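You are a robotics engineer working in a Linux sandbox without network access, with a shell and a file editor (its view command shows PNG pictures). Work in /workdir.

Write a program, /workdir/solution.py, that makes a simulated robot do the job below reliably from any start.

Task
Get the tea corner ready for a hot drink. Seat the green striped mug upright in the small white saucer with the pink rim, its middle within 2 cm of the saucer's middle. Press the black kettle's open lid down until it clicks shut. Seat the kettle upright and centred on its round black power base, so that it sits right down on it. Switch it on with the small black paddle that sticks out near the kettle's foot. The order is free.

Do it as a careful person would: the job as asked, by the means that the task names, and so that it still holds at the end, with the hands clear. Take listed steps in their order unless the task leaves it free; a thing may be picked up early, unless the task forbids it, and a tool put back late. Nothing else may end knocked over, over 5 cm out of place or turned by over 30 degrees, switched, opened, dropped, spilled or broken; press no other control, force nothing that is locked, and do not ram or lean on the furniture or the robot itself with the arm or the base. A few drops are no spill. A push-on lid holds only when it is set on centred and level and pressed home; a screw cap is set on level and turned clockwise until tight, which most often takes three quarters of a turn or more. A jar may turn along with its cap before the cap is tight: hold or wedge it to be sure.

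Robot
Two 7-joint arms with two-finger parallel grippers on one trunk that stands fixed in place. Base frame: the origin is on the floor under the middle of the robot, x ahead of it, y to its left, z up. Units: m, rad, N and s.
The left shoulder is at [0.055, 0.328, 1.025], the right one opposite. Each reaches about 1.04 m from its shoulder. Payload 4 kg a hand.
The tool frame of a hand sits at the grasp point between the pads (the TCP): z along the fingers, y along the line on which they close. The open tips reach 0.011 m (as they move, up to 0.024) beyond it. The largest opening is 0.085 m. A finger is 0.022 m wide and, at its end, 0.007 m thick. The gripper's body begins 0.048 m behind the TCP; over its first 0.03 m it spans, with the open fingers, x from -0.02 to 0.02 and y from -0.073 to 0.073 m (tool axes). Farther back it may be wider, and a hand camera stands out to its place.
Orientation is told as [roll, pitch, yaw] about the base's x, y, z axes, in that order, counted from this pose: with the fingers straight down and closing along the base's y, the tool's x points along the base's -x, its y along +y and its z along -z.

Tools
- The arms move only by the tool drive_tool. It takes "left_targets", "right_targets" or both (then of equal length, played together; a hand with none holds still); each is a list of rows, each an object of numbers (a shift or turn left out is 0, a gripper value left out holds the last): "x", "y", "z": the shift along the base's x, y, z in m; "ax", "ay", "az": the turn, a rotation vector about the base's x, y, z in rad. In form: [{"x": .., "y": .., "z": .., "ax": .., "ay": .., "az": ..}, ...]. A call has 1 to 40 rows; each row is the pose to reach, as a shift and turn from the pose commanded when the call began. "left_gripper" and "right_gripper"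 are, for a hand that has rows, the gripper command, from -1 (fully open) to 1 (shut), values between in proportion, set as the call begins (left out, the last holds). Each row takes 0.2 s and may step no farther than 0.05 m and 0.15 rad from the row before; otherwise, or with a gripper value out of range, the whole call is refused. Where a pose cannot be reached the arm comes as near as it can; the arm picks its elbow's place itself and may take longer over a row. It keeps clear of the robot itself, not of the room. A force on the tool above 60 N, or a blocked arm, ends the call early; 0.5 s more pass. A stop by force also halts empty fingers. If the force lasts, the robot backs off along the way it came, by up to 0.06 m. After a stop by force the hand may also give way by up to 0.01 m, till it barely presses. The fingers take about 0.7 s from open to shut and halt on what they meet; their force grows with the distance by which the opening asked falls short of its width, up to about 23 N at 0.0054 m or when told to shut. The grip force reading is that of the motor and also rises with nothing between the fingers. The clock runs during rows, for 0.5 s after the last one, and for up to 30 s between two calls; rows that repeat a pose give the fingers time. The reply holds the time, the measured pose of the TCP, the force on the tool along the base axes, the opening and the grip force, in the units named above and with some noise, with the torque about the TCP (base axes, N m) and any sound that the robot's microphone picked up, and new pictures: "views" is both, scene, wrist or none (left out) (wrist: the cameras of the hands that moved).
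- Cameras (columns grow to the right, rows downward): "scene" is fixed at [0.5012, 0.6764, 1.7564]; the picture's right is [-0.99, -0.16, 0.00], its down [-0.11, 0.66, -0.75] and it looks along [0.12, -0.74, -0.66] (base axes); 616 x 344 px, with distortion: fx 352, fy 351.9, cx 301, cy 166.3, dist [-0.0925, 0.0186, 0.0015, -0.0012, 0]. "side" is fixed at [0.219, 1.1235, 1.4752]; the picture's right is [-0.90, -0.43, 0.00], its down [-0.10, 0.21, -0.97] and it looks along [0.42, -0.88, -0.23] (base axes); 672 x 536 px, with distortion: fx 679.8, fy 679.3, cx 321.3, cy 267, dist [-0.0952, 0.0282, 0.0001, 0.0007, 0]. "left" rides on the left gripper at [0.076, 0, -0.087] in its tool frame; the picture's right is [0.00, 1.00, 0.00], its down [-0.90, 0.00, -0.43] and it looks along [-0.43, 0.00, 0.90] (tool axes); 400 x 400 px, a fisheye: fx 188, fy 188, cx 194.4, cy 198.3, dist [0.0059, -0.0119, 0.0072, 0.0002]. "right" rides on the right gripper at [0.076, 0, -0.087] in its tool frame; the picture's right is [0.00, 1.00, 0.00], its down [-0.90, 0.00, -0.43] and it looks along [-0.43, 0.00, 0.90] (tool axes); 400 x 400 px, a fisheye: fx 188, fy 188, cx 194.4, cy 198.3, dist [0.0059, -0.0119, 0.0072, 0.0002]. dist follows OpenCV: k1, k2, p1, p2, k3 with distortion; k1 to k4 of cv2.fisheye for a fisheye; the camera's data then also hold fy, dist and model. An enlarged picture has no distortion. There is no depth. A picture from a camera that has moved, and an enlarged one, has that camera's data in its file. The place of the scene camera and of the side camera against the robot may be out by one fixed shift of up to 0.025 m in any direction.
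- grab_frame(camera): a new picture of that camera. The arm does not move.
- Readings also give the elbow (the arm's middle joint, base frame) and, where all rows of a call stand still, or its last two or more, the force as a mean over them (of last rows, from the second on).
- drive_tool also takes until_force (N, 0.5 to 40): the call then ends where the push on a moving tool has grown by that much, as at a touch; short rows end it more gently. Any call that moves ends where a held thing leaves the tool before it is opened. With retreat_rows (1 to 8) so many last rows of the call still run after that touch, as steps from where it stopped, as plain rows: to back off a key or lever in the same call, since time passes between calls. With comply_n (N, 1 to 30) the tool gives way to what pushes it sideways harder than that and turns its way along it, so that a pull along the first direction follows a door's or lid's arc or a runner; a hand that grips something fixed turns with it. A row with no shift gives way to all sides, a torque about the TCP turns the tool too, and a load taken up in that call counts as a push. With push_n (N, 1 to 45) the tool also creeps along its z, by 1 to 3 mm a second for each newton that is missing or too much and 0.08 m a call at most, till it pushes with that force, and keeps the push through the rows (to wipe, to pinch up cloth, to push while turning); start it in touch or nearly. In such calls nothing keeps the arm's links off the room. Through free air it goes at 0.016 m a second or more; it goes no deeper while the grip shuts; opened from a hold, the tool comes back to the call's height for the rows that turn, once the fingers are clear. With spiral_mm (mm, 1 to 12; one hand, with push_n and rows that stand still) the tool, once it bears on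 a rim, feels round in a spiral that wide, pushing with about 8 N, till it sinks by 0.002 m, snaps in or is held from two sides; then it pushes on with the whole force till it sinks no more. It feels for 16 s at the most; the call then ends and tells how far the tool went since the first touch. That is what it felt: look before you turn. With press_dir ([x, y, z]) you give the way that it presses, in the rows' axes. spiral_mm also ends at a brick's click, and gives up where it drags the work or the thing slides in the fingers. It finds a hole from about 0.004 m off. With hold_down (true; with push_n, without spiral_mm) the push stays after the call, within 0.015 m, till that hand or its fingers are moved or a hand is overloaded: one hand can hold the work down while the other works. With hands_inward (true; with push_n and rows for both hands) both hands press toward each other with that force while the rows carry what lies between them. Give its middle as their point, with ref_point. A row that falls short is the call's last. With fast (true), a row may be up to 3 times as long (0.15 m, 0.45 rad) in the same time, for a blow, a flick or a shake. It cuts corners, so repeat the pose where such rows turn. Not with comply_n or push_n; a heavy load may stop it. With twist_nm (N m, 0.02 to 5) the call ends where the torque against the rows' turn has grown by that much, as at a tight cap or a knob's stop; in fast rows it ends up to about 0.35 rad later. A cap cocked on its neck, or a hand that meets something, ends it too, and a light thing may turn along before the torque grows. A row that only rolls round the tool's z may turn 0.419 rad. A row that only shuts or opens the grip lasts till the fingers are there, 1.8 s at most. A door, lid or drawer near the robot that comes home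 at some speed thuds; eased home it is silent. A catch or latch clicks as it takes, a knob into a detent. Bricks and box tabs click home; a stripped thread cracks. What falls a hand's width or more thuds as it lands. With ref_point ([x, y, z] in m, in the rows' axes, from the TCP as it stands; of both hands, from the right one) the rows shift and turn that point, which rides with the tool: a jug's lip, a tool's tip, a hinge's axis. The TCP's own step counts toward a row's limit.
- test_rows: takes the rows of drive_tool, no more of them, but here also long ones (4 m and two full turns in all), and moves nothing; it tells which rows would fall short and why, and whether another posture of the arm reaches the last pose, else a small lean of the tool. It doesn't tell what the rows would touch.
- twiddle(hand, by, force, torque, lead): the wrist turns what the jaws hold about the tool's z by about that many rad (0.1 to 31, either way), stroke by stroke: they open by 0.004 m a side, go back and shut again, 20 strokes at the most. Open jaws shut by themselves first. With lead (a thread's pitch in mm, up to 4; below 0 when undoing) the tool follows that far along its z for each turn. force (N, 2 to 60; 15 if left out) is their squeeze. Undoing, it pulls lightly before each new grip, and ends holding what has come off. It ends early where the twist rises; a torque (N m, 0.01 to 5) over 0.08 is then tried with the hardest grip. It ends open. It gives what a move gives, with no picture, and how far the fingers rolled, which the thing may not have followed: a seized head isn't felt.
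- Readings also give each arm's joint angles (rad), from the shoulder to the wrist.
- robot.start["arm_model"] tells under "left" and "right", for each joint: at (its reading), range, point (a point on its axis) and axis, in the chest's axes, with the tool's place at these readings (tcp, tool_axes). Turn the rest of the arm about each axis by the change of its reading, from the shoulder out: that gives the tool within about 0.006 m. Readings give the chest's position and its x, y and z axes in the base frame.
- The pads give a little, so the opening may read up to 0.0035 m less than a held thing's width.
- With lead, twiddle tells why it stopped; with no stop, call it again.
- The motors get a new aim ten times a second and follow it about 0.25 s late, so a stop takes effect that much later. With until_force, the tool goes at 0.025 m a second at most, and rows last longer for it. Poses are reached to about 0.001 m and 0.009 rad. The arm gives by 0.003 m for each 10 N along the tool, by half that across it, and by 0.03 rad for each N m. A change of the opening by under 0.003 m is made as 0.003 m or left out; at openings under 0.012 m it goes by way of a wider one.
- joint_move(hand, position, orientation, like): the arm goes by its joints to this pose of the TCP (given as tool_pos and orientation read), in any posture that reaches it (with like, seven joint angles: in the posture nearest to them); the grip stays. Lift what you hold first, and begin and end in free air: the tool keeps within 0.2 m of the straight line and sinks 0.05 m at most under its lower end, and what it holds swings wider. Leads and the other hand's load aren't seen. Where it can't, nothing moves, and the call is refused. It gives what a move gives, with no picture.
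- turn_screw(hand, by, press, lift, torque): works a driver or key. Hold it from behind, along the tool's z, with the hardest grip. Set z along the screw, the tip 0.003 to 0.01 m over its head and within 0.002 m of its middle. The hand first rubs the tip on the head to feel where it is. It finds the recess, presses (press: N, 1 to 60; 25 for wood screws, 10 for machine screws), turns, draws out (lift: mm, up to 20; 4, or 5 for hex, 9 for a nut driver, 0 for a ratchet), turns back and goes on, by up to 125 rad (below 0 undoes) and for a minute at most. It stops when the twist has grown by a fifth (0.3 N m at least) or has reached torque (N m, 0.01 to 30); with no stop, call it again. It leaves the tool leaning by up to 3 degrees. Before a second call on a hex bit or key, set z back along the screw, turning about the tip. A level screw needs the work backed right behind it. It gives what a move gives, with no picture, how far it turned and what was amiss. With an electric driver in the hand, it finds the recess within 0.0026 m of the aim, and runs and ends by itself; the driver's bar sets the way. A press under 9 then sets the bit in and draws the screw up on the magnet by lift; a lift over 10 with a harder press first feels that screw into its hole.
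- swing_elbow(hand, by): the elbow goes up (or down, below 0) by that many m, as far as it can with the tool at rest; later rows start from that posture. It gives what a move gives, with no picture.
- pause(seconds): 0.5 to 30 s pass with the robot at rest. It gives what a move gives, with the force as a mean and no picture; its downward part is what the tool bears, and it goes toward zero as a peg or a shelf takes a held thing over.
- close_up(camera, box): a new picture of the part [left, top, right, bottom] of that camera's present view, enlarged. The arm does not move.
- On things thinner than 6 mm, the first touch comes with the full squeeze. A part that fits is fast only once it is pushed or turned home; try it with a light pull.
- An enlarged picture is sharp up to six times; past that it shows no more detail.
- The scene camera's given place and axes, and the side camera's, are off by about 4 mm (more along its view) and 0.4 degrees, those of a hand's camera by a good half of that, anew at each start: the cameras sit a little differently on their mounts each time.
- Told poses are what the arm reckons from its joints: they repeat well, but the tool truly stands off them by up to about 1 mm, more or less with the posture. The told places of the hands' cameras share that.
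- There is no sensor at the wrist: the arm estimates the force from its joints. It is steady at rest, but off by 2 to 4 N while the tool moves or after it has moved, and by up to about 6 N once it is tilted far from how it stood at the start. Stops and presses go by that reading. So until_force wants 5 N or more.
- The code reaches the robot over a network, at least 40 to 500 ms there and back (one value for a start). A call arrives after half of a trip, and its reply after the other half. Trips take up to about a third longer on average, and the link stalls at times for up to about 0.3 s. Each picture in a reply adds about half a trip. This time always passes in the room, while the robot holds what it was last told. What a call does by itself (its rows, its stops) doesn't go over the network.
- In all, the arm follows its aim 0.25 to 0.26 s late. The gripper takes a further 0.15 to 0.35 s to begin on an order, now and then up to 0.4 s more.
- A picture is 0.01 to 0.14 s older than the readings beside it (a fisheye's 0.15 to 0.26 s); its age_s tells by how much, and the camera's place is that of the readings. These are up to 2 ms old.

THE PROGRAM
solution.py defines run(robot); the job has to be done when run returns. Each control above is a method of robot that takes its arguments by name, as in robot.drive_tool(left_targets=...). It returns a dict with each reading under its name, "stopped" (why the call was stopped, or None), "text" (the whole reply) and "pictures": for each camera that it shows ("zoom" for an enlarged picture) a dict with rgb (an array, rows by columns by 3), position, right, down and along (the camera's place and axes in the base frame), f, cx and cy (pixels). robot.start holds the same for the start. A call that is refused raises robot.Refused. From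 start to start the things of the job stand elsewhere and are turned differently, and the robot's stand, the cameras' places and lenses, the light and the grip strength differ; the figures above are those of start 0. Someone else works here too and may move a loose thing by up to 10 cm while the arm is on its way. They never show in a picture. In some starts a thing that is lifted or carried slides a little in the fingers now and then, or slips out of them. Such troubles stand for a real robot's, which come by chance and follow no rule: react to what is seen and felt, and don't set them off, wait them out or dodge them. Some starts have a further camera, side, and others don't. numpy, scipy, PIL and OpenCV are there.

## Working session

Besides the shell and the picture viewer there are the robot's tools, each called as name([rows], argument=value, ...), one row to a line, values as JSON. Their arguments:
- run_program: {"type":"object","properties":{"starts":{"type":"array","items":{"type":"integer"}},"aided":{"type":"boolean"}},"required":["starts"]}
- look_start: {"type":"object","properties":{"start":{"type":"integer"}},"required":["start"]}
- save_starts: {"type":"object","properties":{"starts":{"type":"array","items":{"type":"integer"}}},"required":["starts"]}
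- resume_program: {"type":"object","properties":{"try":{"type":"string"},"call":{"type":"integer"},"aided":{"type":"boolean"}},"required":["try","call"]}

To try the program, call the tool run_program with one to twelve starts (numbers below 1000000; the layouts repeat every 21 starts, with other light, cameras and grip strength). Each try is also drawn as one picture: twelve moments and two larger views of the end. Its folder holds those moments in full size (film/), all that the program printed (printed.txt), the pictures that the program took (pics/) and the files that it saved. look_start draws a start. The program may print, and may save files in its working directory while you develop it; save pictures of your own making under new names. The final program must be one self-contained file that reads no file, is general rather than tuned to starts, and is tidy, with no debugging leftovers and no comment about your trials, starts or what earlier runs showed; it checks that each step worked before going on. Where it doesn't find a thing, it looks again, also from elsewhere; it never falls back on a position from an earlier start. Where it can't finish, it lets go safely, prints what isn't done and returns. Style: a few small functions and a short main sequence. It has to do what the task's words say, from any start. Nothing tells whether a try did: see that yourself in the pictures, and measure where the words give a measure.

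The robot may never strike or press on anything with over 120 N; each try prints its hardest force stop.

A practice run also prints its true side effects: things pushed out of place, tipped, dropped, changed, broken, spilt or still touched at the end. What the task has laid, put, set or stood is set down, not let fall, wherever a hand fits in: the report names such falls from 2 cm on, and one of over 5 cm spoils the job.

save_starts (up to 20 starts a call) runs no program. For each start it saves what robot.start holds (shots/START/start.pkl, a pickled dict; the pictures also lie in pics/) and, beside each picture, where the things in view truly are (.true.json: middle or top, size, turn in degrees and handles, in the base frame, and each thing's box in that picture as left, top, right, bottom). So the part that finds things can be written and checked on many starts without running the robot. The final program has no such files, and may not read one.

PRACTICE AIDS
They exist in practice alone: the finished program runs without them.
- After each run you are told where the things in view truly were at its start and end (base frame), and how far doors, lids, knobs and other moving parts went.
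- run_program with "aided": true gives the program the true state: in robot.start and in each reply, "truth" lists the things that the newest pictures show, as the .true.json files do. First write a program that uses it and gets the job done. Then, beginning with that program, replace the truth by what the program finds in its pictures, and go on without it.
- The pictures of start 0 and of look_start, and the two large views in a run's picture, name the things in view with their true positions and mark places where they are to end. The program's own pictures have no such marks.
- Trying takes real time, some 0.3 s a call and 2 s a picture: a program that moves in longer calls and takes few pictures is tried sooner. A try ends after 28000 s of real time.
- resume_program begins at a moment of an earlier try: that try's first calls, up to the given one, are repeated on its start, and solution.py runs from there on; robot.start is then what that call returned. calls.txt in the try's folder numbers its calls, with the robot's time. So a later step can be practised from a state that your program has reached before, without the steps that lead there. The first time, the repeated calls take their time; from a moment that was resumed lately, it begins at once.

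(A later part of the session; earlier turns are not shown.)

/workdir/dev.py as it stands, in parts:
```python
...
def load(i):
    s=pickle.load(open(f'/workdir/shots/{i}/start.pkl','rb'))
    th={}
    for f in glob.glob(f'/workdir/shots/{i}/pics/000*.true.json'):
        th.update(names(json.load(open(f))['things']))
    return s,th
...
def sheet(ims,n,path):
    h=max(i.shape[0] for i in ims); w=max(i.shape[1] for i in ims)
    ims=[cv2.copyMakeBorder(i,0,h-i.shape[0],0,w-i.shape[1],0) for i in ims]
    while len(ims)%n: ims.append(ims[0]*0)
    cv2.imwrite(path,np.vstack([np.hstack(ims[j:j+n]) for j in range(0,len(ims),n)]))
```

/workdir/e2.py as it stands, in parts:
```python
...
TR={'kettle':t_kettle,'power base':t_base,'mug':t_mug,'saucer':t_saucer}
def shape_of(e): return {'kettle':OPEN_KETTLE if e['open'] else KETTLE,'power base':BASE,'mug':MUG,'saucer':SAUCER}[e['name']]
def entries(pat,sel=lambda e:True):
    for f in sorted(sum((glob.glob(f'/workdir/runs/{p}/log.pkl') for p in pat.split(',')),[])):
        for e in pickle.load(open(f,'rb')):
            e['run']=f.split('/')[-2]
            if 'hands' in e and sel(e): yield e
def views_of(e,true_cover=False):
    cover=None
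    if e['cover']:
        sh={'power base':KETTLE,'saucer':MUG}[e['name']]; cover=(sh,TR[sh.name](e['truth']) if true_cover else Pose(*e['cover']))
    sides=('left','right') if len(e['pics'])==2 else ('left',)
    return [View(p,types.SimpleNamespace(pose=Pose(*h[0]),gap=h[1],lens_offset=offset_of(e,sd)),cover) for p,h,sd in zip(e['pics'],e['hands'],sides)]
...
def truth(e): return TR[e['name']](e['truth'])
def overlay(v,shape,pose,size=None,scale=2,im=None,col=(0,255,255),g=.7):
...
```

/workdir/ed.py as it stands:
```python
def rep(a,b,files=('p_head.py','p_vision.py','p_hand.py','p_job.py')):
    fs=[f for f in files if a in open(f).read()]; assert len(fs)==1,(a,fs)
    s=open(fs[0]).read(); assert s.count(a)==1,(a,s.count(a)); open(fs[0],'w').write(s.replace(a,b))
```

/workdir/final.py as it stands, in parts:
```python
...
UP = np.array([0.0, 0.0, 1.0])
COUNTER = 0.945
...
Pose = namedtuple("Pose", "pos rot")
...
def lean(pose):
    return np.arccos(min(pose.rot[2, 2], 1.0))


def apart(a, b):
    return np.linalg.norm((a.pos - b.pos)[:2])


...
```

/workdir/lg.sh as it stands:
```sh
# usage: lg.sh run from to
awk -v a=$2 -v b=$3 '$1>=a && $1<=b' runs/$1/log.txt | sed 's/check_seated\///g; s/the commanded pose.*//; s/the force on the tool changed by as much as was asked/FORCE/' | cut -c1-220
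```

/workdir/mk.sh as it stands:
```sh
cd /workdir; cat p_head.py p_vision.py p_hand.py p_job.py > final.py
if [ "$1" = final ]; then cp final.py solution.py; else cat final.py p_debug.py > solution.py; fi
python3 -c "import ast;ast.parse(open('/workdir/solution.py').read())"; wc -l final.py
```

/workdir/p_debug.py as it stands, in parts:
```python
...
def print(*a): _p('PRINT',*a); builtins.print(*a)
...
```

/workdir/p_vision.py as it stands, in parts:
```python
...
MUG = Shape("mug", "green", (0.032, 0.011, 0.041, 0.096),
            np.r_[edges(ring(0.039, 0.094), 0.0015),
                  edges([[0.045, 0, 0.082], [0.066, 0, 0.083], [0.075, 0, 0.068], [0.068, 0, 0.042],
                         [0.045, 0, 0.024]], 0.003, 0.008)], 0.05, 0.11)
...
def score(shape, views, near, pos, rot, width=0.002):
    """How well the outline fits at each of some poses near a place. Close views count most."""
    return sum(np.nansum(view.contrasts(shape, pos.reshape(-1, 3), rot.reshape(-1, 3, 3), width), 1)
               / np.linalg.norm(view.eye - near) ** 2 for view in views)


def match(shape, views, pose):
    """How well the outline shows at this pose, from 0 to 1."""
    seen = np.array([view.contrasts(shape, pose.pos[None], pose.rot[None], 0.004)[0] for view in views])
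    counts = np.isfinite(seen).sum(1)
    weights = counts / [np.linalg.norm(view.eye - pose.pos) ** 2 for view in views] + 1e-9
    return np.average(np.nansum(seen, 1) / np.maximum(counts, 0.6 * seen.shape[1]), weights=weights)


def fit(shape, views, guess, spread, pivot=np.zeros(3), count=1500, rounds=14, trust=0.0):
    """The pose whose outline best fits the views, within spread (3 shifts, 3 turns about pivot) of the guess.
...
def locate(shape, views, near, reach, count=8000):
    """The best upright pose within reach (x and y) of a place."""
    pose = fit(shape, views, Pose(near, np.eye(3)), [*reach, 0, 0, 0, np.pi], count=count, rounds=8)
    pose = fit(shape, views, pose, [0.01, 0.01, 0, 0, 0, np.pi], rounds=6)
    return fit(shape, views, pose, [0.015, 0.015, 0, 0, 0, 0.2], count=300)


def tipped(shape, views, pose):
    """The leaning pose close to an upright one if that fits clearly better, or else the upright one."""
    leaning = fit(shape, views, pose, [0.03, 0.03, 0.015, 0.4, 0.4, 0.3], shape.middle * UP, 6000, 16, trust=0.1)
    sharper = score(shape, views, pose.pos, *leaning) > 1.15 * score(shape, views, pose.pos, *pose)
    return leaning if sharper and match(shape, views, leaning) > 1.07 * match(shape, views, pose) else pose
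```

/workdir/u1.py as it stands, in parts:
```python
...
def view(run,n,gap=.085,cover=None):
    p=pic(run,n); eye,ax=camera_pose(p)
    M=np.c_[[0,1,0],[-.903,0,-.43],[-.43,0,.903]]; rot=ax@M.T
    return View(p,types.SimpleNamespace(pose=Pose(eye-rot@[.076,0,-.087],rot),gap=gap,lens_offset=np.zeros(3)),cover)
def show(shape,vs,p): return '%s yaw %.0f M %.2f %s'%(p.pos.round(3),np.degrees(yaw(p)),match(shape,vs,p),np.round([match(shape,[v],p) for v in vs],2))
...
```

```bash
cd /workdir && cat e2.py; sh lg.sh 032_start130 225 340 | grep -v " d \| j " ; head -3 runs/032_start130/log.txt
```

```text
import pickle,glob,sys,time,types,numpy as np,cv2
from dev import proj,bgr,sheet,draw
exec(open('/workdir/p_head.py').read()+open('/workdir/p_vision.py').read())
np.set_printoptions(suppress=True,linewidth=200)
def t_kettle(T):
    k=T['kettle']
    A=[[.029,0,.1025],[.116,0,.119]]; B=[k['centre'],k['handles'][0]]
    if k['tilt']<1:
        R=turn(UP*rad(k['yaw'])); return Pose(np.array(k['centre'])-R@A[0]+.0005*UP,R)
    A=np.array(A+[[.0592,0,.209],[.0339,-.0591,.022]]); B=np.array(B+[T['kettle lid']['pivot'],T['kettle switch']['pivot']])
    R=Rotation.align_vectors(B-B.mean(0),A-A.mean(0))[0].as_matrix()
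    return Pose(B.mean(0)-R@A.mean(0),R)
def t_base(T): return Pose(np.r_[T['kettle base_top']['top'][:2],COUNTER],np.eye(3))
def t_mug(T):
    m=T['green mug']; a=rad(m['yaw']); return Pose(np.array(m['centre'])-.0205*level(a)-.048*UP,turn(UP*a))
def t_saucer(T): return Pose(np.r_[T['rose saucer']['centre'][:2],COUNTER],np.eye(3))
TR={'kettle':t_kettle,'power base':t_base,'mug':t_mug,'saucer':t_saucer}
def shape_of(e): return {'kettle':OPEN_KETTLE if e['open'] else KETTLE,'power base':BASE,'mug':MUG,'saucer':SAUCER}[e['name']]
def entries(pat,sel=lambda e:True):
    for f in sorted(sum((glob.glob(f'/workdir/runs/{p}/log.pkl') for p in pat.split(',')),[])):
        for e in pickle.load(open(f,'rb')):
            e['run']=f.split('/')[-2]
            if 'hands' in e and sel(e): yield e
def views_of(e,true_cover=False):
    cover=None
    if e['cover']:
        sh={'power base':KETTLE,'saucer':MUG}[e['name']]; cover=(sh,TR[sh.name](e['truth']) if true_cover else Pose(*e['cover']))
    sides=('left','right') if len(e['pics'])==2 else ('left',)
    return [View(p,types.SimpleNamespace(pose=Pose(*h[0]),gap=h[1],lens_offset=offset_of(e,sd)),cover) for p,h,sd in zip(e['pics'],e['hands'],sides)]
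_OFF={}
def offset_of(e,side):
    if 'offsets' in e: return e['offsets'][side]
    k=(int(e['run'].split('start')[1]),side)
    if k not in _OFF:
        s=pickle.load(open('/workdir/shots/%d/start.pkl'%k[0],'rb'))
        _OFF[k]=lens_offset(s['pictures'][side],Pose(np.array(s[side+'_tool_pos']),Rotation.from_euler('xyz',s[side+'_orientation']).as_matrix()@np.diag([-1.,1,-1])))
    return _OFF[k]
def truth(e): return TR[e['name']](e['truth'])
def overlay(v,shape,pose,size=None,scale=2,im=None,col=(0,255,255),g=.7):
    p=v.picture
    if im is None:
        im=bgr(p,g,scale); m=cv2.resize(np.isnan(v.cues['dark']).astype('uint8'),None,fx=scale,fy=scale,interpolation=0)>0
        im[m]=im[m]*.7+np.array([70,0,0])
    eyes=((v.eye-pose.pos)@pose.rot)[None]; rows=shape.edges
    if shape.cone: rows=np.r_[cone_edges(eyes,*shape.cone)[0],rows]
    n=np.cross(rows[:,3:6],rows[:,:3]-eyes); n/=np.linalg.norm(n,axis=1,keepdims=True)
    X=(rows[:,:3]+rows[:,9:10]*n)@pose.rot.T+pose.pos
    uv=proj(p,X)*scale+(scale-1)/2
    for u in uv: cv2.circle(im,tuple(np.clip(u*16,-1e6,1e6).astype(int).tolist()),18,col,-1,cv2.LINE_AA,4)
    if size is None: return im
    c=(uv.min(0)+uv.max(0))/2; h=int(np.clip((uv.max(0)-uv.min(0)).max()*1.25,60,400*scale))
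    return cv2.resize(cv2.getRectSubPix(im,(h,h),tuple(map(float,np.clip(c,0,np.array(im.shape[1::-1])-1)))),(size,size),interpolation=cv2.INTER_AREA)
def tiles(es,size=500,n=3,which=(0,1),path='v/a.png'):
    ims=[]
    for e in es:
        for i,v in enumerate(views_of(e)):
            if i in which:
                im=overlay(v,shape_of(e),truth(e),size,2,col=(0,0,255)); cv2.putText(im,'%s #%d %s'%(e['run'],e['n'],'lr'[i]),(2,14),0,.5,(255,0,0),1); ims.append(im)
    sheet(ims,n,path)
232   V held #139 mug [0.756 0.307 0.983] yaw -179 lean 0.0 M0.82 0.82 ERR [-1.  0.  4.] [0. 0. 0.] tilt 0 BASE 
237   V spot near #142 saucer [0.862 0.083 0.945] yaw -68 lean 0.0 M0.84 0.90z 0.38z ERR [ 4. -3.  0.]
237   V held #143 mug [0.803 0.208 0.981] yaw 145 lean 0.0 M0.80 0.80 ERR [-1.  1.  5.] [0. 0. 0.] tilt 1 BASE 
240   V held #145 mug [0.823 0.165 0.978] yaw 145 lean 0.0 M0.75 0.75 ERR [-1.  2.  5.] [0. 0. 0.] tilt 1 BASE 
243   V held #147 mug [0.836 0.137 0.981] yaw 145 lean 0.0 M0.77 0.77 ERR [-1.  1.  4.] [0. 0. 0.] tilt 1 BASE 
245   V held #149 mug [0.849 0.111 0.981] yaw 145 lean 0.0 M0.77 0.77 ERR [-1.  1.  4.] [0. 0. 0.] tilt 1 BASE 
248   V held #151 mug [0.861 0.082 0.981] yaw 145 lean 0.0 M0.76 0.76 ERR [-0.  2.  5.] [0. 0. 0.] tilt 1 BASE 
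250   V spot near #154 saucer [0.862 0.089 0.945] yaw -31 lean 0.0 M0.84 0.00z 0.84z ERR [4. 3. 0.]
258   V find near #159 mug [0.861 0.084 0.952] yaw 146 lean 0.0 M0.60 0.64 0.35z ERR [-0.  2.  0.] [0. 0. 1.] tilt 2
258   V LEANS #159 mug [0.843 0.095 0.966] yaw 145 lean 12.1 M0.66 0.70 0.26z ERR [-18.  13.  14.] [ 7. 10. -0.] tilt 2
258   V check_seated near #161 saucer [0.858 0.086 0.945] yaw -51 lean 0.0 M0.28 0.10z 0.42z ERR [-1.  1.  0.]
258   V check_seated wide #163 saucer [1.    0.082 0.945] yaw -111 lean 0.0 M0.15 0.17 0.04 ERR [141.  -3.   0.]
258   V check_seated near #165 saucer [1.02  0.074 0.945] yaw -46 lean 0.0 M0.15 0.17z 0.02z ERR [161. -11.   0.]
258   SEATED mug off 22.1 lean 12.1 TRUE off 3.9 z 7.0 lean 0.0
258 PRINT Seat the mug in the saucer: the mug does not stand in the middle of the saucer.
272 STEP seat_mug
272   V find near #171 mug [0.87  0.095 0.952] yaw 168 lean 0.0 M0.47 0.23z 0.78z ERR [ 8. 13.  0.] [ 0.  0. 23.] tilt 2
272   V LEANS #171 mug [0.864 0.081 0.958] yaw 166 lean 3.0 M0.65 0.58z 0.74z ERR [ 2. -1.  6.] [-2. -2. 21.] tilt 2
272   V spot near #173 saucer [0.863 0.082 0.945] yaw -156 lean 0.0 M0.53 0.75z 0.26z ERR [ 4. -3.  0.]
272   V spot wide #175 saucer [0.97  0.005 0.945] yaw -40 lean 0.0 M0.19 0.00 0.19 ERR [111. -80.   0.]
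272   V spot near #177 saucer [0.989 0.009 0.945] yaw -74 lean 0.0 M0.11 0.02z 0.13z ERR [130. -76.   0.]
285   V approach near #181 mug [0.863 0.083 0.952] yaw 147 lean 0.0 M0.56 0.59 0.34z ERR [2. 1. 0.] [0. 0. 2.] tilt 2
285   V LEANS #181 mug [0.845 0.076 0.962] yaw 150 lean 10.4 M0.62 0.66 0.23z ERR [-16.  -6.  10.] [-5.  9.  5.] tilt 2
288   V approach/find near #184 mug [0.86  0.084 0.952] yaw 147 lean 0.0 M0.55 0.59z 0.36z ERR [-2.  1.  0.] [0. 0. 2.] tilt 2
288   V LEANS #184 mug [0.861 0.088 0.957] yaw 148 lean 2.7 M0.69 0.71z 0.54z ERR [-0.  5.  5.] [ 2. -1.  3.] tilt 2
296   V approach near #189 mug [0.861 0.084 0.952] yaw 147 lean 0.0 M0.68 0.73z 0.35z ERR [-1.  1.  0.] [0. 0. 2.] tilt 2
296   V LEANS #189 mug [0.866 0.083 0.955] yaw 150 lean 4.8 M0.73 0.78z 0.40z ERR [5. 1. 3.] [-1. -5.  5.] tilt 2
300   V approach near #192 mug [0.862 0.084 0.952] yaw 147 lean 0.0 M0.58 0.61 0.29z ERR [1. 2. 0.] [0. 0. 2.] tilt 2
300   V LEANS #192 mug [0.875 0.087 0.956] yaw 149 lean 10.7 M0.79 0.81 0.57z ERR [13.  5.  4.] [  1. -11.   4.] tilt 2
310   V held #196 mug [0.872 0.089 0.988] yaw 149 lean 0.0 M0.66 0.66 ERR [-2.  2.  9.] [0. 0. 1.] tilt 8 BASE 
314   V spot near #199 saucer [0.864 0.088 0.945] yaw -172 lean 0.0 M0.88 0.00z 0.88z ERR [4. 3. 0.]
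314   V held #200 mug [0.87  0.09  0.983] yaw 87 lean 0.0 M0.70 0.70 ERR [-2.  3.  9.] [  0.   0. -30.] tilt 7 BASE 
318   V held #202 mug [0.869 0.09  0.981] yaw 87 lean 0.0 M0.71 0.71 ERR [-1.  3.  9.] [  0.   0. -30.] tilt 7 BASE 
320   V held #204 mug [0.869 0.09  0.981] yaw 87 lean 0.0 M0.69 0.69 ERR [-1.  3.  9.] [  0.   0. -30.] tilt 7 BASE 
322   V held #206 mug [0.87  0.089 0.981] yaw 87 lean 0.0 M0.69 0.69 ERR [-2.  2. 10.] [  0.   0. -30.] tilt 7 BASE 
325   V held #208 mug [0.865 0.089 0.981] yaw 87 lean 0.0 M0.68 0.68 ERR [-1.  3.  9.] [  0.   0. -30.] tilt 7 BASE 
327   V spot near #211 saucer [0.865 0.088 0.945] yaw 55 lean 0.0 M0.85 0.00z 0.85z ERR [5. 3. 0.]
335   V find near #216 mug [0.862 0.084 0.952] yaw 119 lean 0.0 M0.75 0.82 0.34z ERR [ 1. -0.  0.] [0. 0. 2.] tilt 0
335   V check_seated near #218 saucer [0.86  0.085 0.945] yaw -176 lean 0.0 M0.57 0.60z 0.38z ERR [-0. -0.  0.]
335   V check_seated wide #220 saucer [0.991 0.074 0.945] yaw -176 lean 0.0 M0.18 0.20 0.06 ERR [131. -11.   0.]
335   V check_seated near #222 saucer [1.019 0.078 0.945] yaw -148 lean 0.0 M0.15 0.18z -0.03z ERR [159.  -7.   0.]
335   SEATED mug off 5.5 lean 0.0 TRUE off 1.3 z 7.0 lean 0.0
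0 OFFSETS [array([-2.4,  0.4, -6. ]), array([-0.8,  1.2, -0.4])]
2 #1 l d travel [0.327 0.335 1.245] F [ 1. -0. -1.] gap 0.0850 q [ 1.6 -0.4  1.   1.3  0.3  2.   2.7] 
9 #2 l j travel [0.42  0.45  1.265] F [-0. -1.  2.] gap 0.0850 q [-0.9 -0.1  0.1  1.7 -1.   1.6  1.6] 
```

```bash
cd /workdir && cat > u4.py <<'E'
from e2 import *
es=[e for e in entries('032_start130') if e['name']=='mug' and e['n'] in(159,192,216) and len(e['pics'])==2]
ims=[]
for e in es:
    vs=views_of(e); t=truth(e); print(e['n'],e['truth']['green mug'])
    for v in vs: ims.append(overlay(v,MUG,t,500,3,col=(0,0,255)))
sheet([ims[i] for i in(0,2,4,1,3,5)],3,'v/a.png')
E
python3 u4.py
```

```text
159 {'name': 'green mug', 'centre': [0.845, 0.094, 1.0], 'size': [0.117, 0.076, 0.095], 'yaw': 145.0, 'tilt': 2, 'foot_top_z': [0.95, 1.05], 'handles': [[0.806, 0.121, 1.007]]}
192 {'name': 'green mug', 'centre': [0.845, 0.094, 1.0], 'size': [0.117, 0.076, 0.095], 'yaw': 145.0, 'tilt': 2, 'foot_top_z': [0.95, 1.05], 'handles': [[0.806, 0.121, 1.007]]}
216 {'name': 'green mug', 'centre': [0.851, 0.102, 1.0], 'size': [0.117, 0.076, 0.095], 'yaw': 117.0, 'tilt': 0, 'foot_top_z': [0.952, 1.048], 'handles': [[0.829, 0.144, 1.009]]}
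```

View /workdir/v/a.png

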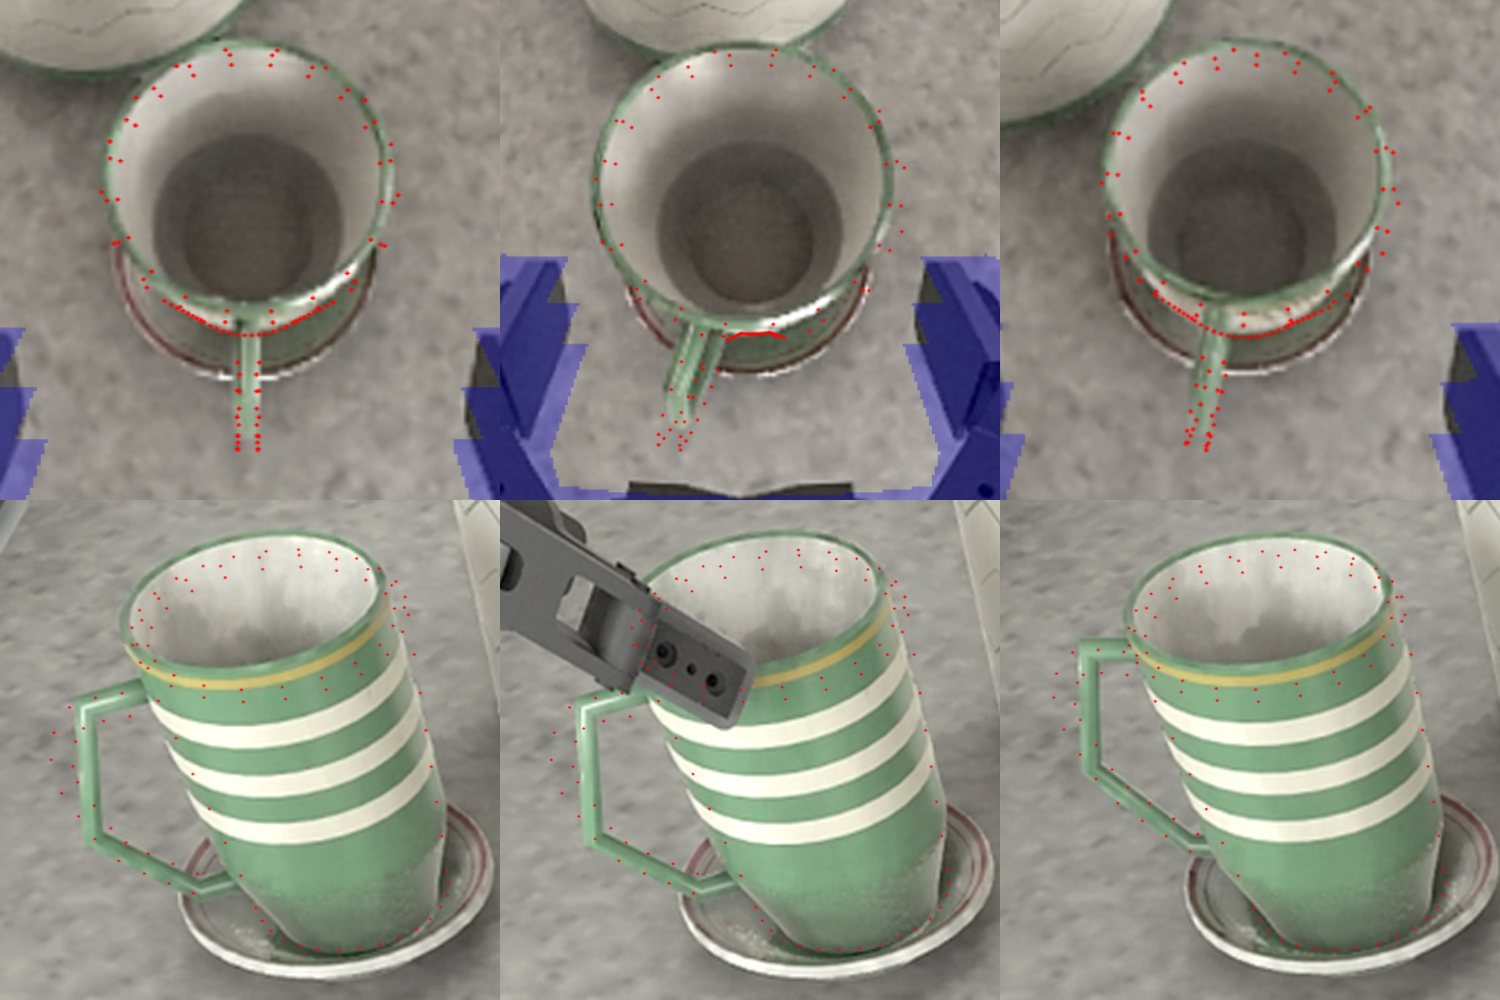

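```bash
cd /workdir && nproc && cat > u5.py <<'E'
from e2 import *
from multiprocessing import Pool
cv2.setNumThreads(1)
def sel(e):
    if e['name'] not in('mug','kettle') or len(e['pics'])!=2 or e['at'] is None or 'held' in e['tag']: return False
    try: t=truth(e); s=TR['saucer' if e['name']=='mug' else 'power base'](e['truth'])
    except KeyError: return False
    return apart(t,s)<.06 and apart(t,Pose(*e['at']))<.03
def job(e):
    sh=shape_of(e); vs=views_of(e); t=truth(e); h=.007 if sh is MUG else .016
    U=locate(sh,vs,np.r_[e['at'][0][:2],COUNTER+h],(.03,.03),count=2000)
    Z=fit(sh,vs,U,[.015,.015,.008,0,0,.3],count=1500)
    L=fit(sh,vs,U,[0.03, 0.03, 0.015, 0.4, 0.4, 0.3],sh.middle*UP,6000,16,trust=.1)
    tl=e['truth']['green mug']['tilt'] if sh is MUG else np.degrees(lean(t))
    return dict(run=e['run'],n=e['n'],name=e['name'],tag=e['tag'],tl=tl,tz=t.pos[2]-COUNTER-h,t=tuple(t),P=[tuple(p) for p in(U,Z,L)],S=[score(sh,vs,U.pos,*p)[0] for p in(U,Z,L)],M=[match(sh,vs,p) for p in(U,Z,L)])
if __name__=='__main__':
    es=list(entries('01[7-9]*,02[0-8]*,032*',sel)); print(len(es),flush=True)
    with Pool(8) as p: R=p.map(job,es,1)
    pickle.dump(R,open('u5.pkl','wb'))
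E
OMP_NUM_THREADS=1 timeout 570 python3 u5.py
```

```text
2
284
```

```bash
cd /workdir && cat > u6.py <<'E'
from e2 import *
R=pickle.load(open('u5.pkl','rb'))
for name in('mug','kettle'):
    print(name,sum(r['name']==name for r in R))
    for r in R:
        if r['name']!=name: continue
        S,M=r['S'],r['M']; U,Z,L=(Pose(*p) for p in r['P']); t=Pose(*r['t'])
        if r['tl']>2.5 or S[2]>1.12*S[0]:
            print(' ',r['run'],r['n'],r['tag'][-28:].ljust(28),'true %4.1f z%5.1f'%(r['tl'],1e3*r['tz']),'| L %4.1f err %4.1f'%(np.degrees(lean(L)),1e3*apart(L,t)),'| L/U %.2f L/Z %.2f'%(S[2]/S[0],S[2]/S[1]),'M %.2f %.2f %.2f'%tuple(M),'dz %4.1f Uerr %.1f Zerr %.1f'%(1e3*(Z.pos[2]-U.pos[2]),1e3*apart(U,t),1e3*apart(Z,t)))
E
python3 u6.py
```

```text
mug 53
  017_start44 356 eck_seated/find/spot/inspect true  3.0 z  0.0 | L 14.9 err 23.1 | L/U 0.96 L/Z 0.96 M 0.78 0.80 0.58 dz  1.1 Uerr 3.8 Zerr 4.2
  019_start43 122 eated/check_seated/find/spot true  3.0 z  0.0 | L 12.5 err 22.4 | L/U 1.02 L/Z 1.00 M 0.84 0.84 0.72 dz -2.0 Uerr 4.3 Zerr 3.5
  028_start130 132 eated/check_seated/find/spot true  1.0 z  0.0 | L  8.8 err 16.9 | L/U 1.25 L/Z 0.99 M 0.71 0.85 0.73 dz  5.6 Uerr 0.2 Zerr 1.4
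  028_start130 144 seat_mug/find/spot           true  1.0 z  0.0 | L  0.7 err  1.1 | L/U 1.35 L/Z 0.96 M 0.48 0.68 0.64 dz  5.9 Uerr 10.4 Zerr 1.2
  028_start130 157 seat_mug/find/spot           true  1.0 z  0.0 | L  1.0 err  1.0 | L/U 1.35 L/Z 0.97 M 0.49 0.67 0.66 dz  6.1 Uerr 10.7 Zerr 1.6
  028_start130 161 seat_mug/find/spot           true  1.0 z  0.0 | L  1.7 err  2.7 | L/U 1.36 L/Z 0.98 M 0.48 0.68 0.66 dz  6.2 Uerr 10.5 Zerr 1.6
  028_start130 171 seat_mug/approach/spot       true  1.0 z  0.0 | L  5.1 err  6.9 | L/U 1.18 L/Z 1.00 M 0.73 0.83 0.79 dz  5.2 Uerr 0.2 Zerr 1.7
  028_start130 174 seat_mug/approach/spot       true  1.0 z  0.0 | L 10.2 err 12.4 | L/U 1.15 L/Z 1.02 M 0.69 0.76 0.80 dz  4.0 Uerr 2.1 Zerr 2.3
  028_start130 194 eated/check_seated/find/spot true  2.0 z  0.0 | L  7.9 err 15.7 | L/U 1.22 L/Z 0.99 M 0.62 0.80 0.69 dz  5.8 Uerr 3.6 Zerr 2.5
  032_start130 159 eated/check_seated/find/spot true  2.0 z  0.0 | L 13.8 err 22.9 | L/U 1.33 L/Z 0.94 M 0.61 0.80 0.63 dz  6.5 Uerr 1.8 Zerr 2.9
  032_start130 171 seat_mug/find/spot           true  2.0 z  0.0 | L  2.6 err  1.6 | L/U 1.50 L/Z 1.19 M 0.47 0.59 0.65 dz  6.2 Uerr 15.2 Zerr 2.4
  032_start130 181 seat_mug/approach/spot       true  2.0 z  0.0 | L  4.9 err 11.2 | L/U 1.23 L/Z 0.95 M 0.56 0.77 0.60 dz  5.6 Uerr 1.7 Zerr 3.4
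  032_start130 184 seat_mug/approach/find/spot  true  2.0 z  0.0 | L  6.5 err  8.7 | L/U 1.19 L/Z 0.90 M 0.56 0.71 0.71 dz  5.5 Uerr 2.1 Zerr 3.6
  032_start130 189 seat_mug/approach/spot       true  2.0 z  0.0 | L  3.1 err  4.4 | L/U 1.30 L/Z 1.03 M 0.63 0.74 0.74 dz  3.5 Uerr 3.4 Zerr 3.8
  032_start130 192 seat_mug/approach/spot       true  2.0 z  0.0 | L  3.1 err  1.3 | L/U 1.34 L/Z 1.03 M 0.58 0.68 0.68 dz  5.0 Uerr 1.8 Zerr 3.9
  032_start130 216 eated/check_seated/find/spot true  0.0 z  0.0 | L  8.3 err 15.0 | L/U 1.13 L/Z 1.00 M 0.75 0.82 0.72 dz  4.9 Uerr 1.3 Zerr 1.4
kettle 231
  017_start44 98 eck_seated/find/spot/inspect true  3.3 z  4.1 | L  4.2 err  3.9 | L/U 1.35 L/Z 1.33 M 0.52 0.53 0.64 dz  1.6 Uerr 11.0 Zerr 10.8
  017_start44 113 eat_kettle/find/spot/inspect true  3.3 z  4.1 | L  9.5 err 14.4 | L/U 1.10 L/Z 0.99 M 0.36 0.39 0.37 dz  3.8 Uerr 10.7 Zerr 9.6
  017_start44 117 eat_kettle/find/spot/inspect true  3.3 z  4.1 | L  2.3 err  7.4 | L/U 1.21 L/Z 1.05 M 0.37 0.39 0.37 dz  3.7 Uerr 10.7 Zerr 9.7
  017_start44 121 eat_kettle/find/spot/inspect true  3.3 z  4.1 | L  2.5 err  8.9 | L/U 1.15 L/Z 1.12 M 0.37 0.38 0.40 dz  3.3 Uerr 11.7 Zerr 10.0
  017_start44 125 eat_kettle/find/spot/inspect true  3.3 z  4.1 | L  2.5 err  9.0 | L/U 1.16 L/Z 1.13 M 0.38 0.39 0.41 dz  2.3 Uerr 11.1 Zerr 11.4
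  017_start44 133 kettle/approach/spot/inspect true  3.3 z  4.1 | L  3.3 err  2.8 | L/U 1.49 L/Z 1.37 M 0.56 0.57 0.65 dz  4.3 Uerr 7.3 Zerr 8.4
  017_start44 136 kettle/approach/spot/inspect true  3.3 z  4.1 | L  4.0 err 12.2 | L/U 2.29 L/Z 1.12 M 0.31 0.44 0.48 dz  4.5 Uerr 4.9 Zerr 8.5
  017_start44 153 eat_kettle/find/spot/inspect true  3.1 z  3.4 | L  3.1 err  5.5 | L/U 1.21 L/Z 1.17 M 0.37 0.36 0.37 dz  1.9 Uerr 9.9 Zerr 9.6
  017_start44 161 eat_kettle/find/spot/inspect true  3.1 z  3.4 | L  3.0 err  6.2 | L/U 1.24 L/Z 1.17 M 0.32 0.32 0.35 dz  2.5 Uerr 11.5 Zerr 8.8
  017_start44 165 eat_kettle/find/spot/inspect true  3.1 z  3.4 | L  2.9 err  6.6 | L/U 1.26 L/Z 1.18 M 0.34 0.34 0.37 dz  3.1 Uerr 11.2 Zerr 8.4
  017_start44 171 eat_kettle/find/spot/inspect true  3.1 z  3.4 | L  2.8 err  4.2 | L/U 1.18 L/Z 1.15 M 0.34 0.35 0.34 dz  1.9 Uerr 11.5 Zerr 12.4
  017_start44 181 eat_kettle/find/spot/inspect true  3.1 z  3.4 | L  3.0 err  6.8 | L/U 1.27 L/Z 1.22 M 0.33 0.33 0.37 dz  2.5 Uerr 9.4 Zerr 7.5
  017_start44 185 eat_kettle/find/spot/inspect true  3.1 z  3.4 | L  3.3 err  6.0 | L/U 1.32 L/Z 1.24 M 0.35 0.35 0.39 dz  3.0 Uerr 10.1 Zerr 8.4
  017_start44 191 eat_kettle/find/spot/inspect true  3.1 z  3.4 | L  2.8 err  6.6 | L/U 1.22 L/Z 1.17 M 0.35 0.35 0.38 dz  5.1 Uerr 12.2 Zerr 8.4
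  017_start44 195 eat_kettle/find/spot/inspect true  3.1 z  3.4 | L  9.3 err 15.9 | L/U 1.01 L/Z 0.92 M 0.36 0.37 0.33 dz  3.2 Uerr 13.3 Zerr 9.8
  017_start44 205 kettle/approach/spot/inspect true  3.1 z  3.4 | L  2.6 err  4.0 | L/U 1.32 L/Z 1.27 M 0.57 0.57 0.67 dz  2.5 Uerr 11.1 Zerr 8.8
  017_start44 208 kettle/approach/spot/inspect true  3.1 z  3.4 | L  2.4 err  2.7 | L/U 1.35 L/Z 1.18 M 0.54 0.50 0.58 dz  3.5 Uerr 5.7 Zerr 7.4
  017_start44 376 tch_on/approach/spot/inspect true  0.0 z -0.0 | L 13.0 err  8.3 | L/U 1.16 L/Z 1.07 M 0.51 0.53 0.54 dz -4.9 Uerr 30.6 Zerr 15.6
  017_start53 155 tch_on/approach/spot/inspect true  0.0 z -0.0 | L 10.3 err  6.6 | L/U 1.23 L/Z 1.20 M 0.52 0.55 0.65 dz -4.0 Uerr 8.8 Zerr 11.3
  018_start46 145 switch_on/approach/spot      true  0.0 z -0.0 | L  2.6 err  4.7 | L/U 1.16 L/Z 1.19 M 0.57 0.60 0.60 dz -7.6 Uerr 1.7 Zerr 16.1
  018_start52 73 eated/check_seated/find/spot true  3.7 z  4.4 | L  4.2 err  3.5 | L/U 1.41 L/Z 1.32 M 0.58 0.54 0.65 dz  2.4 Uerr 6.6 Zerr 6.1
  018_start52 88 seat_kettle/find/spot        true  3.7 z  4.4 | L  4.4 err  4.7 | L/U 1.28 L/Z 1.27 M 0.45 0.46 0.47 dz  1.9 Uerr 19.0 Zerr 19.5
  018_start52 92 seat_kettle/find/spot        true  3.7 z  4.4 | L  3.5 err  4.9 | L/U 1.15 L/Z 1.21 M 0.45 0.40 0.45 dz  1.2 Uerr 18.4 Zerr 12.0
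  018_start52 98 seat_kettle/approach/spot    true  3.7 z  4.4 | L  4.2 err  1.9 | L/U 1.55 L/Z 1.28 M 0.56 0.64 0.75 dz  7.9 Uerr 7.2 Zerr 4.8
  018_start52 101 seat_kettle/approach/spot    true  3.7 z  4.4 | L  4.1 err  2.6 | L/U 1.46 L/Z 1.22 M 0.55 0.60 0.66 dz  6.7 Uerr 6.9 Zerr 2.7
  019_start43 138 switch_on/approach/spot      true  0.0 z  0.0 | L  1.3 err  2.8 | L/U 1.16 L/Z 1.05 M 0.54 0.57 0.59 dz -2.8 Uerr 1.0 Zerr 0.8
  019_start43 142 switch_on/approach/spot      true  0.0 z  0.0 | L  1.1 err  2.8 | L/U 1.15 L/Z 1.07 M 0.55 0.58 0.59 dz -2.7 Uerr 1.1 Zerr 0.9
  019_start49 138 switch_on/approach/spot      true  0.0 z -0.0 | L  1.9 err 10.2 | L/U 1.13 L/Z 1.05 M 0.61 0.60 0.60 dz -5.7 Uerr 10.8 Zerr 10.5
  019_start58 96 eated/check_seated/find/spot true  3.9 z  4.5 | L  4.8 err  0.8 | L/U 1.87 L/Z 1.31 M 0.49 0.65 0.71 dz  8.0 Uerr 8.4 Zerr 8.3
  019_start58 173 switch_on/approach/spot      true  3.9 z  4.5 | L  4.8 err  0.8 | L/U 1.17 L/Z 1.19 M 0.53 0.53 0.63 dz  3.0 Uerr 9.3 Zerr 9.6
  019_start58 176 switch_on/approach/spot      true  3.9 z  4.5 | L  4.1 err  2.3 | L/U 1.19 L/Z 1.19 M 0.52 0.53 0.57 dz  1.5 Uerr 8.7 Zerr 8.1
  019_start58 180 switch_on/approach/spot      true  3.9 z  4.5 | L  4.2 err  2.1 | L/U 1.13 L/Z 1.12 M 0.52 0.53 0.59 dz  0.6 Uerr 9.0 Zerr 8.8
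  019_start60 150 switch_on/approach/spot      true  0.0 z -0.0 | L  5.1 err  9.8 | L/U 1.16 L/Z 1.11 M 0.56 0.57 0.61 dz -0.6 Uerr 2.8 Zerr 3.6
  019_start60 154 switch_on/approach/spot      true  0.0 z -0.0 | L  3.7 err  6.5 | L/U 1.18 L/Z 1.18 M 0.56 0.56 0.58 dz -0.1 Uerr 3.3 Zerr 3.3
  022_start100 78 eated/check_seated/find/spot true  4.0 z  4.4 | L  4.2 err  1.9 | L/U 1.82 L/Z 1.25 M 0.45 0.63 0.69 dz  8.0 Uerr 8.2 Zerr 7.5
  022_start100 93 seat_kettle/find/spot        true  4.0 z  4.4 | L  4.3 err  2.9 | L/U 1.36 L/Z 1.24 M 0.39 0.44 0.49 dz  5.0 Uerr 13.7 Zerr 7.0
  022_start100 97 seat_kettle/find/spot        true  4.0 z  4.4 | L  4.3 err  2.8 | L/U 1.34 L/Z 1.20 M 0.39 0.44 0.48 dz  4.9 Uerr 13.6 Zerr 6.7
  022_start100 105 seat_kettle/approach/spot    true  4.0 z  4.4 | L  3.2 err  2.6 | L/U 1.40 L/Z 1.24 M 0.60 0.66 0.69 dz  5.2 Uerr 10.3 Zerr 9.6
  022_start100 108 seat_kettle/approach/spot    true  4.0 z  4.4 | L  2.6 err  5.0 | L/U 1.39 L/Z 1.10 M 0.49 0.64 0.62 dz  7.5 Uerr 11.5 Zerr 9.4
  022_start100 134 eated/check_seated/find/spot true  3.8 z  4.6 | L  4.1 err  2.9 | L/U 1.88 L/Z 1.29 M 0.44 0.66 0.68 dz  8.0 Uerr 8.1 Zerr 8.0
  022_start100 196 switch_on/approach/spot      true  3.8 z  4.6 | L  6.2 err  4.9 | L/U 1.10 L/Z 1.12 M 0.56 0.52 0.57 dz  1.9 Uerr 8.4 Zerr 9.3
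  022_start100 199 switch_on/approach/spot      true  3.8 z  4.6 | L  4.2 err  4.7 | L/U 1.20 L/Z 1.28 M 0.55 0.51 0.62 dz  4.0 Uerr 7.9 Zerr 8.8
  022_start100 203 switch_on/approach/spot      true  3.8 z  4.6 | L 12.1 err 22.8 | L/U 1.16 L/Z 1.20 M 0.53 0.55 0.60 dz  2.6 Uerr 6.8 Zerr 6.9
  022_start43 139 switch_on/approach/spot      true  0.0 z -0.0 | L  1.2 err  1.9 | L/U 1.13 L/Z 1.05 M 0.57 0.59 0.61 dz -2.6 Uerr 0.2 Zerr 0.7
  022_start43 143 switch_on/approach/spot      true  0.0 z -0.0 | L  0.9 err  1.8 | L/U 1.12 L/Z 1.04 M 0.57 0.59 0.60 dz -2.8 Uerr 0.1 Zerr 0.8
  024_start58 94 eated/check_seated/find/spot true  1.7 z  1.8 | L  1.3 err  1.2 | L/U 1.12 L/Z 1.03 M 0.68 0.70 0.69 dz  2.7 Uerr 2.1 Zerr 2.4
  025_start37 179 switch_on/approach/spot      true  0.0 z -0.0 | L  7.0 err 17.5 | L/U 1.14 L/Z 1.09 M 0.63 0.64 0.66 dz -6.4 Uerr 16.8 Zerr 19.5
  032_start16 135 seat_kettle/approach/spot    true  1.6 z  1.7 | L  2.5 err  5.0 | L/U 1.15 L/Z 1.02 M 0.61 0.68 0.68 dz  3.0 Uerr 3.7 Zerr 1.3
```

```bash
cd /workdir && python3 - <<'E'
from ed import rep
rep('''    """The leaning pose close to an upright one if that fits clearly better, or else the upright one."""
''','''    """The upright pose, unless a leaning one close by fits clearly better than an error in height can explain."""
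    lifted = fit(shape, views, pose, [0.015, 0.015, 0.008, 0, 0, 0.3])
''')
rep('''    sharper = score(shape, views, pose.pos, *leaning) > 1.15 * score(shape, views, pose.pos, *pose)
    return leaning if sharper and match(shape, views, leaning) > 1.07 * match(shape, views, pose) else pose''',
'''    gain = score(shape, views, pose.pos, *leaning) / max(score(shape, views, pose.pos, *lifted), 1e-9)
    return leaning if gain > 1.12 else pose''')
E
grep -n -A8 "^def tipped" p_vision.py; sh mk.sh final; awk 'length>120' final.py; mkdir -p old8; cp p_*.py old8/; python3 - <<'E'
from u1 import *
r='027_start130'
for a,b in((174,175),(187,188)):
    vs=[view(r,a),view(r,b)]
    m=locate(MUG,vs,np.r_[.858,.086,COUNTER+.007],(.03,.03),count=2000); m2=tipped(MUG,vs,m); print(show(MUG,vs,m),m2 is m)
E
```

```text
212:def tipped(shape, views, pose):
213-    """The upright pose, unless a leaning one close by fits clearly better than an error in height can explain."""
214-    lifted = fit(shape, views, pose, [0.015, 0.015, 0.008, 0, 0, 0.3])
215-    leaning = fit(shape, views, pose, [0.03, 0.03, 0.015, 0.4, 0.4, 0.3], shape.middle * UP, 6000, 16, trust=0.1)
216-    gain = score(shape, views, pose.pos, *leaning) / max(score(shape, views, pose.pos, *lifted), 1e-9)
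217-    return leaning if gain > 1.12 else pose
802 final.py
[0.864 0.081 0.952] yaw 146 M 0.79 [0.86 0.41] True
[0.859 0.084 0.952] yaw 164 M 0.42 [0.46 0.38] True
```

```bash
cd /workdir && python3 - <<'E'
from ed import rep
rep('''    gain = score(shape, views, pose.pos, *leaning) / max(score(shape, views, pose.pos, *lifted), 1e-9)
    return leaning if gain > 1.12 else pose''','''    leans = score(shape, views, pose.pos, *leaning) > 1.12 * score(shape, views, pose.pos, *lifted)
    return leaning if leans else pose''')
E
sh mk.sh final; awk 'length>120' final.py; cp p_*.py old8/; grep -c "pickle\|truth" solution.py
```

```text
802 final.py
0
```

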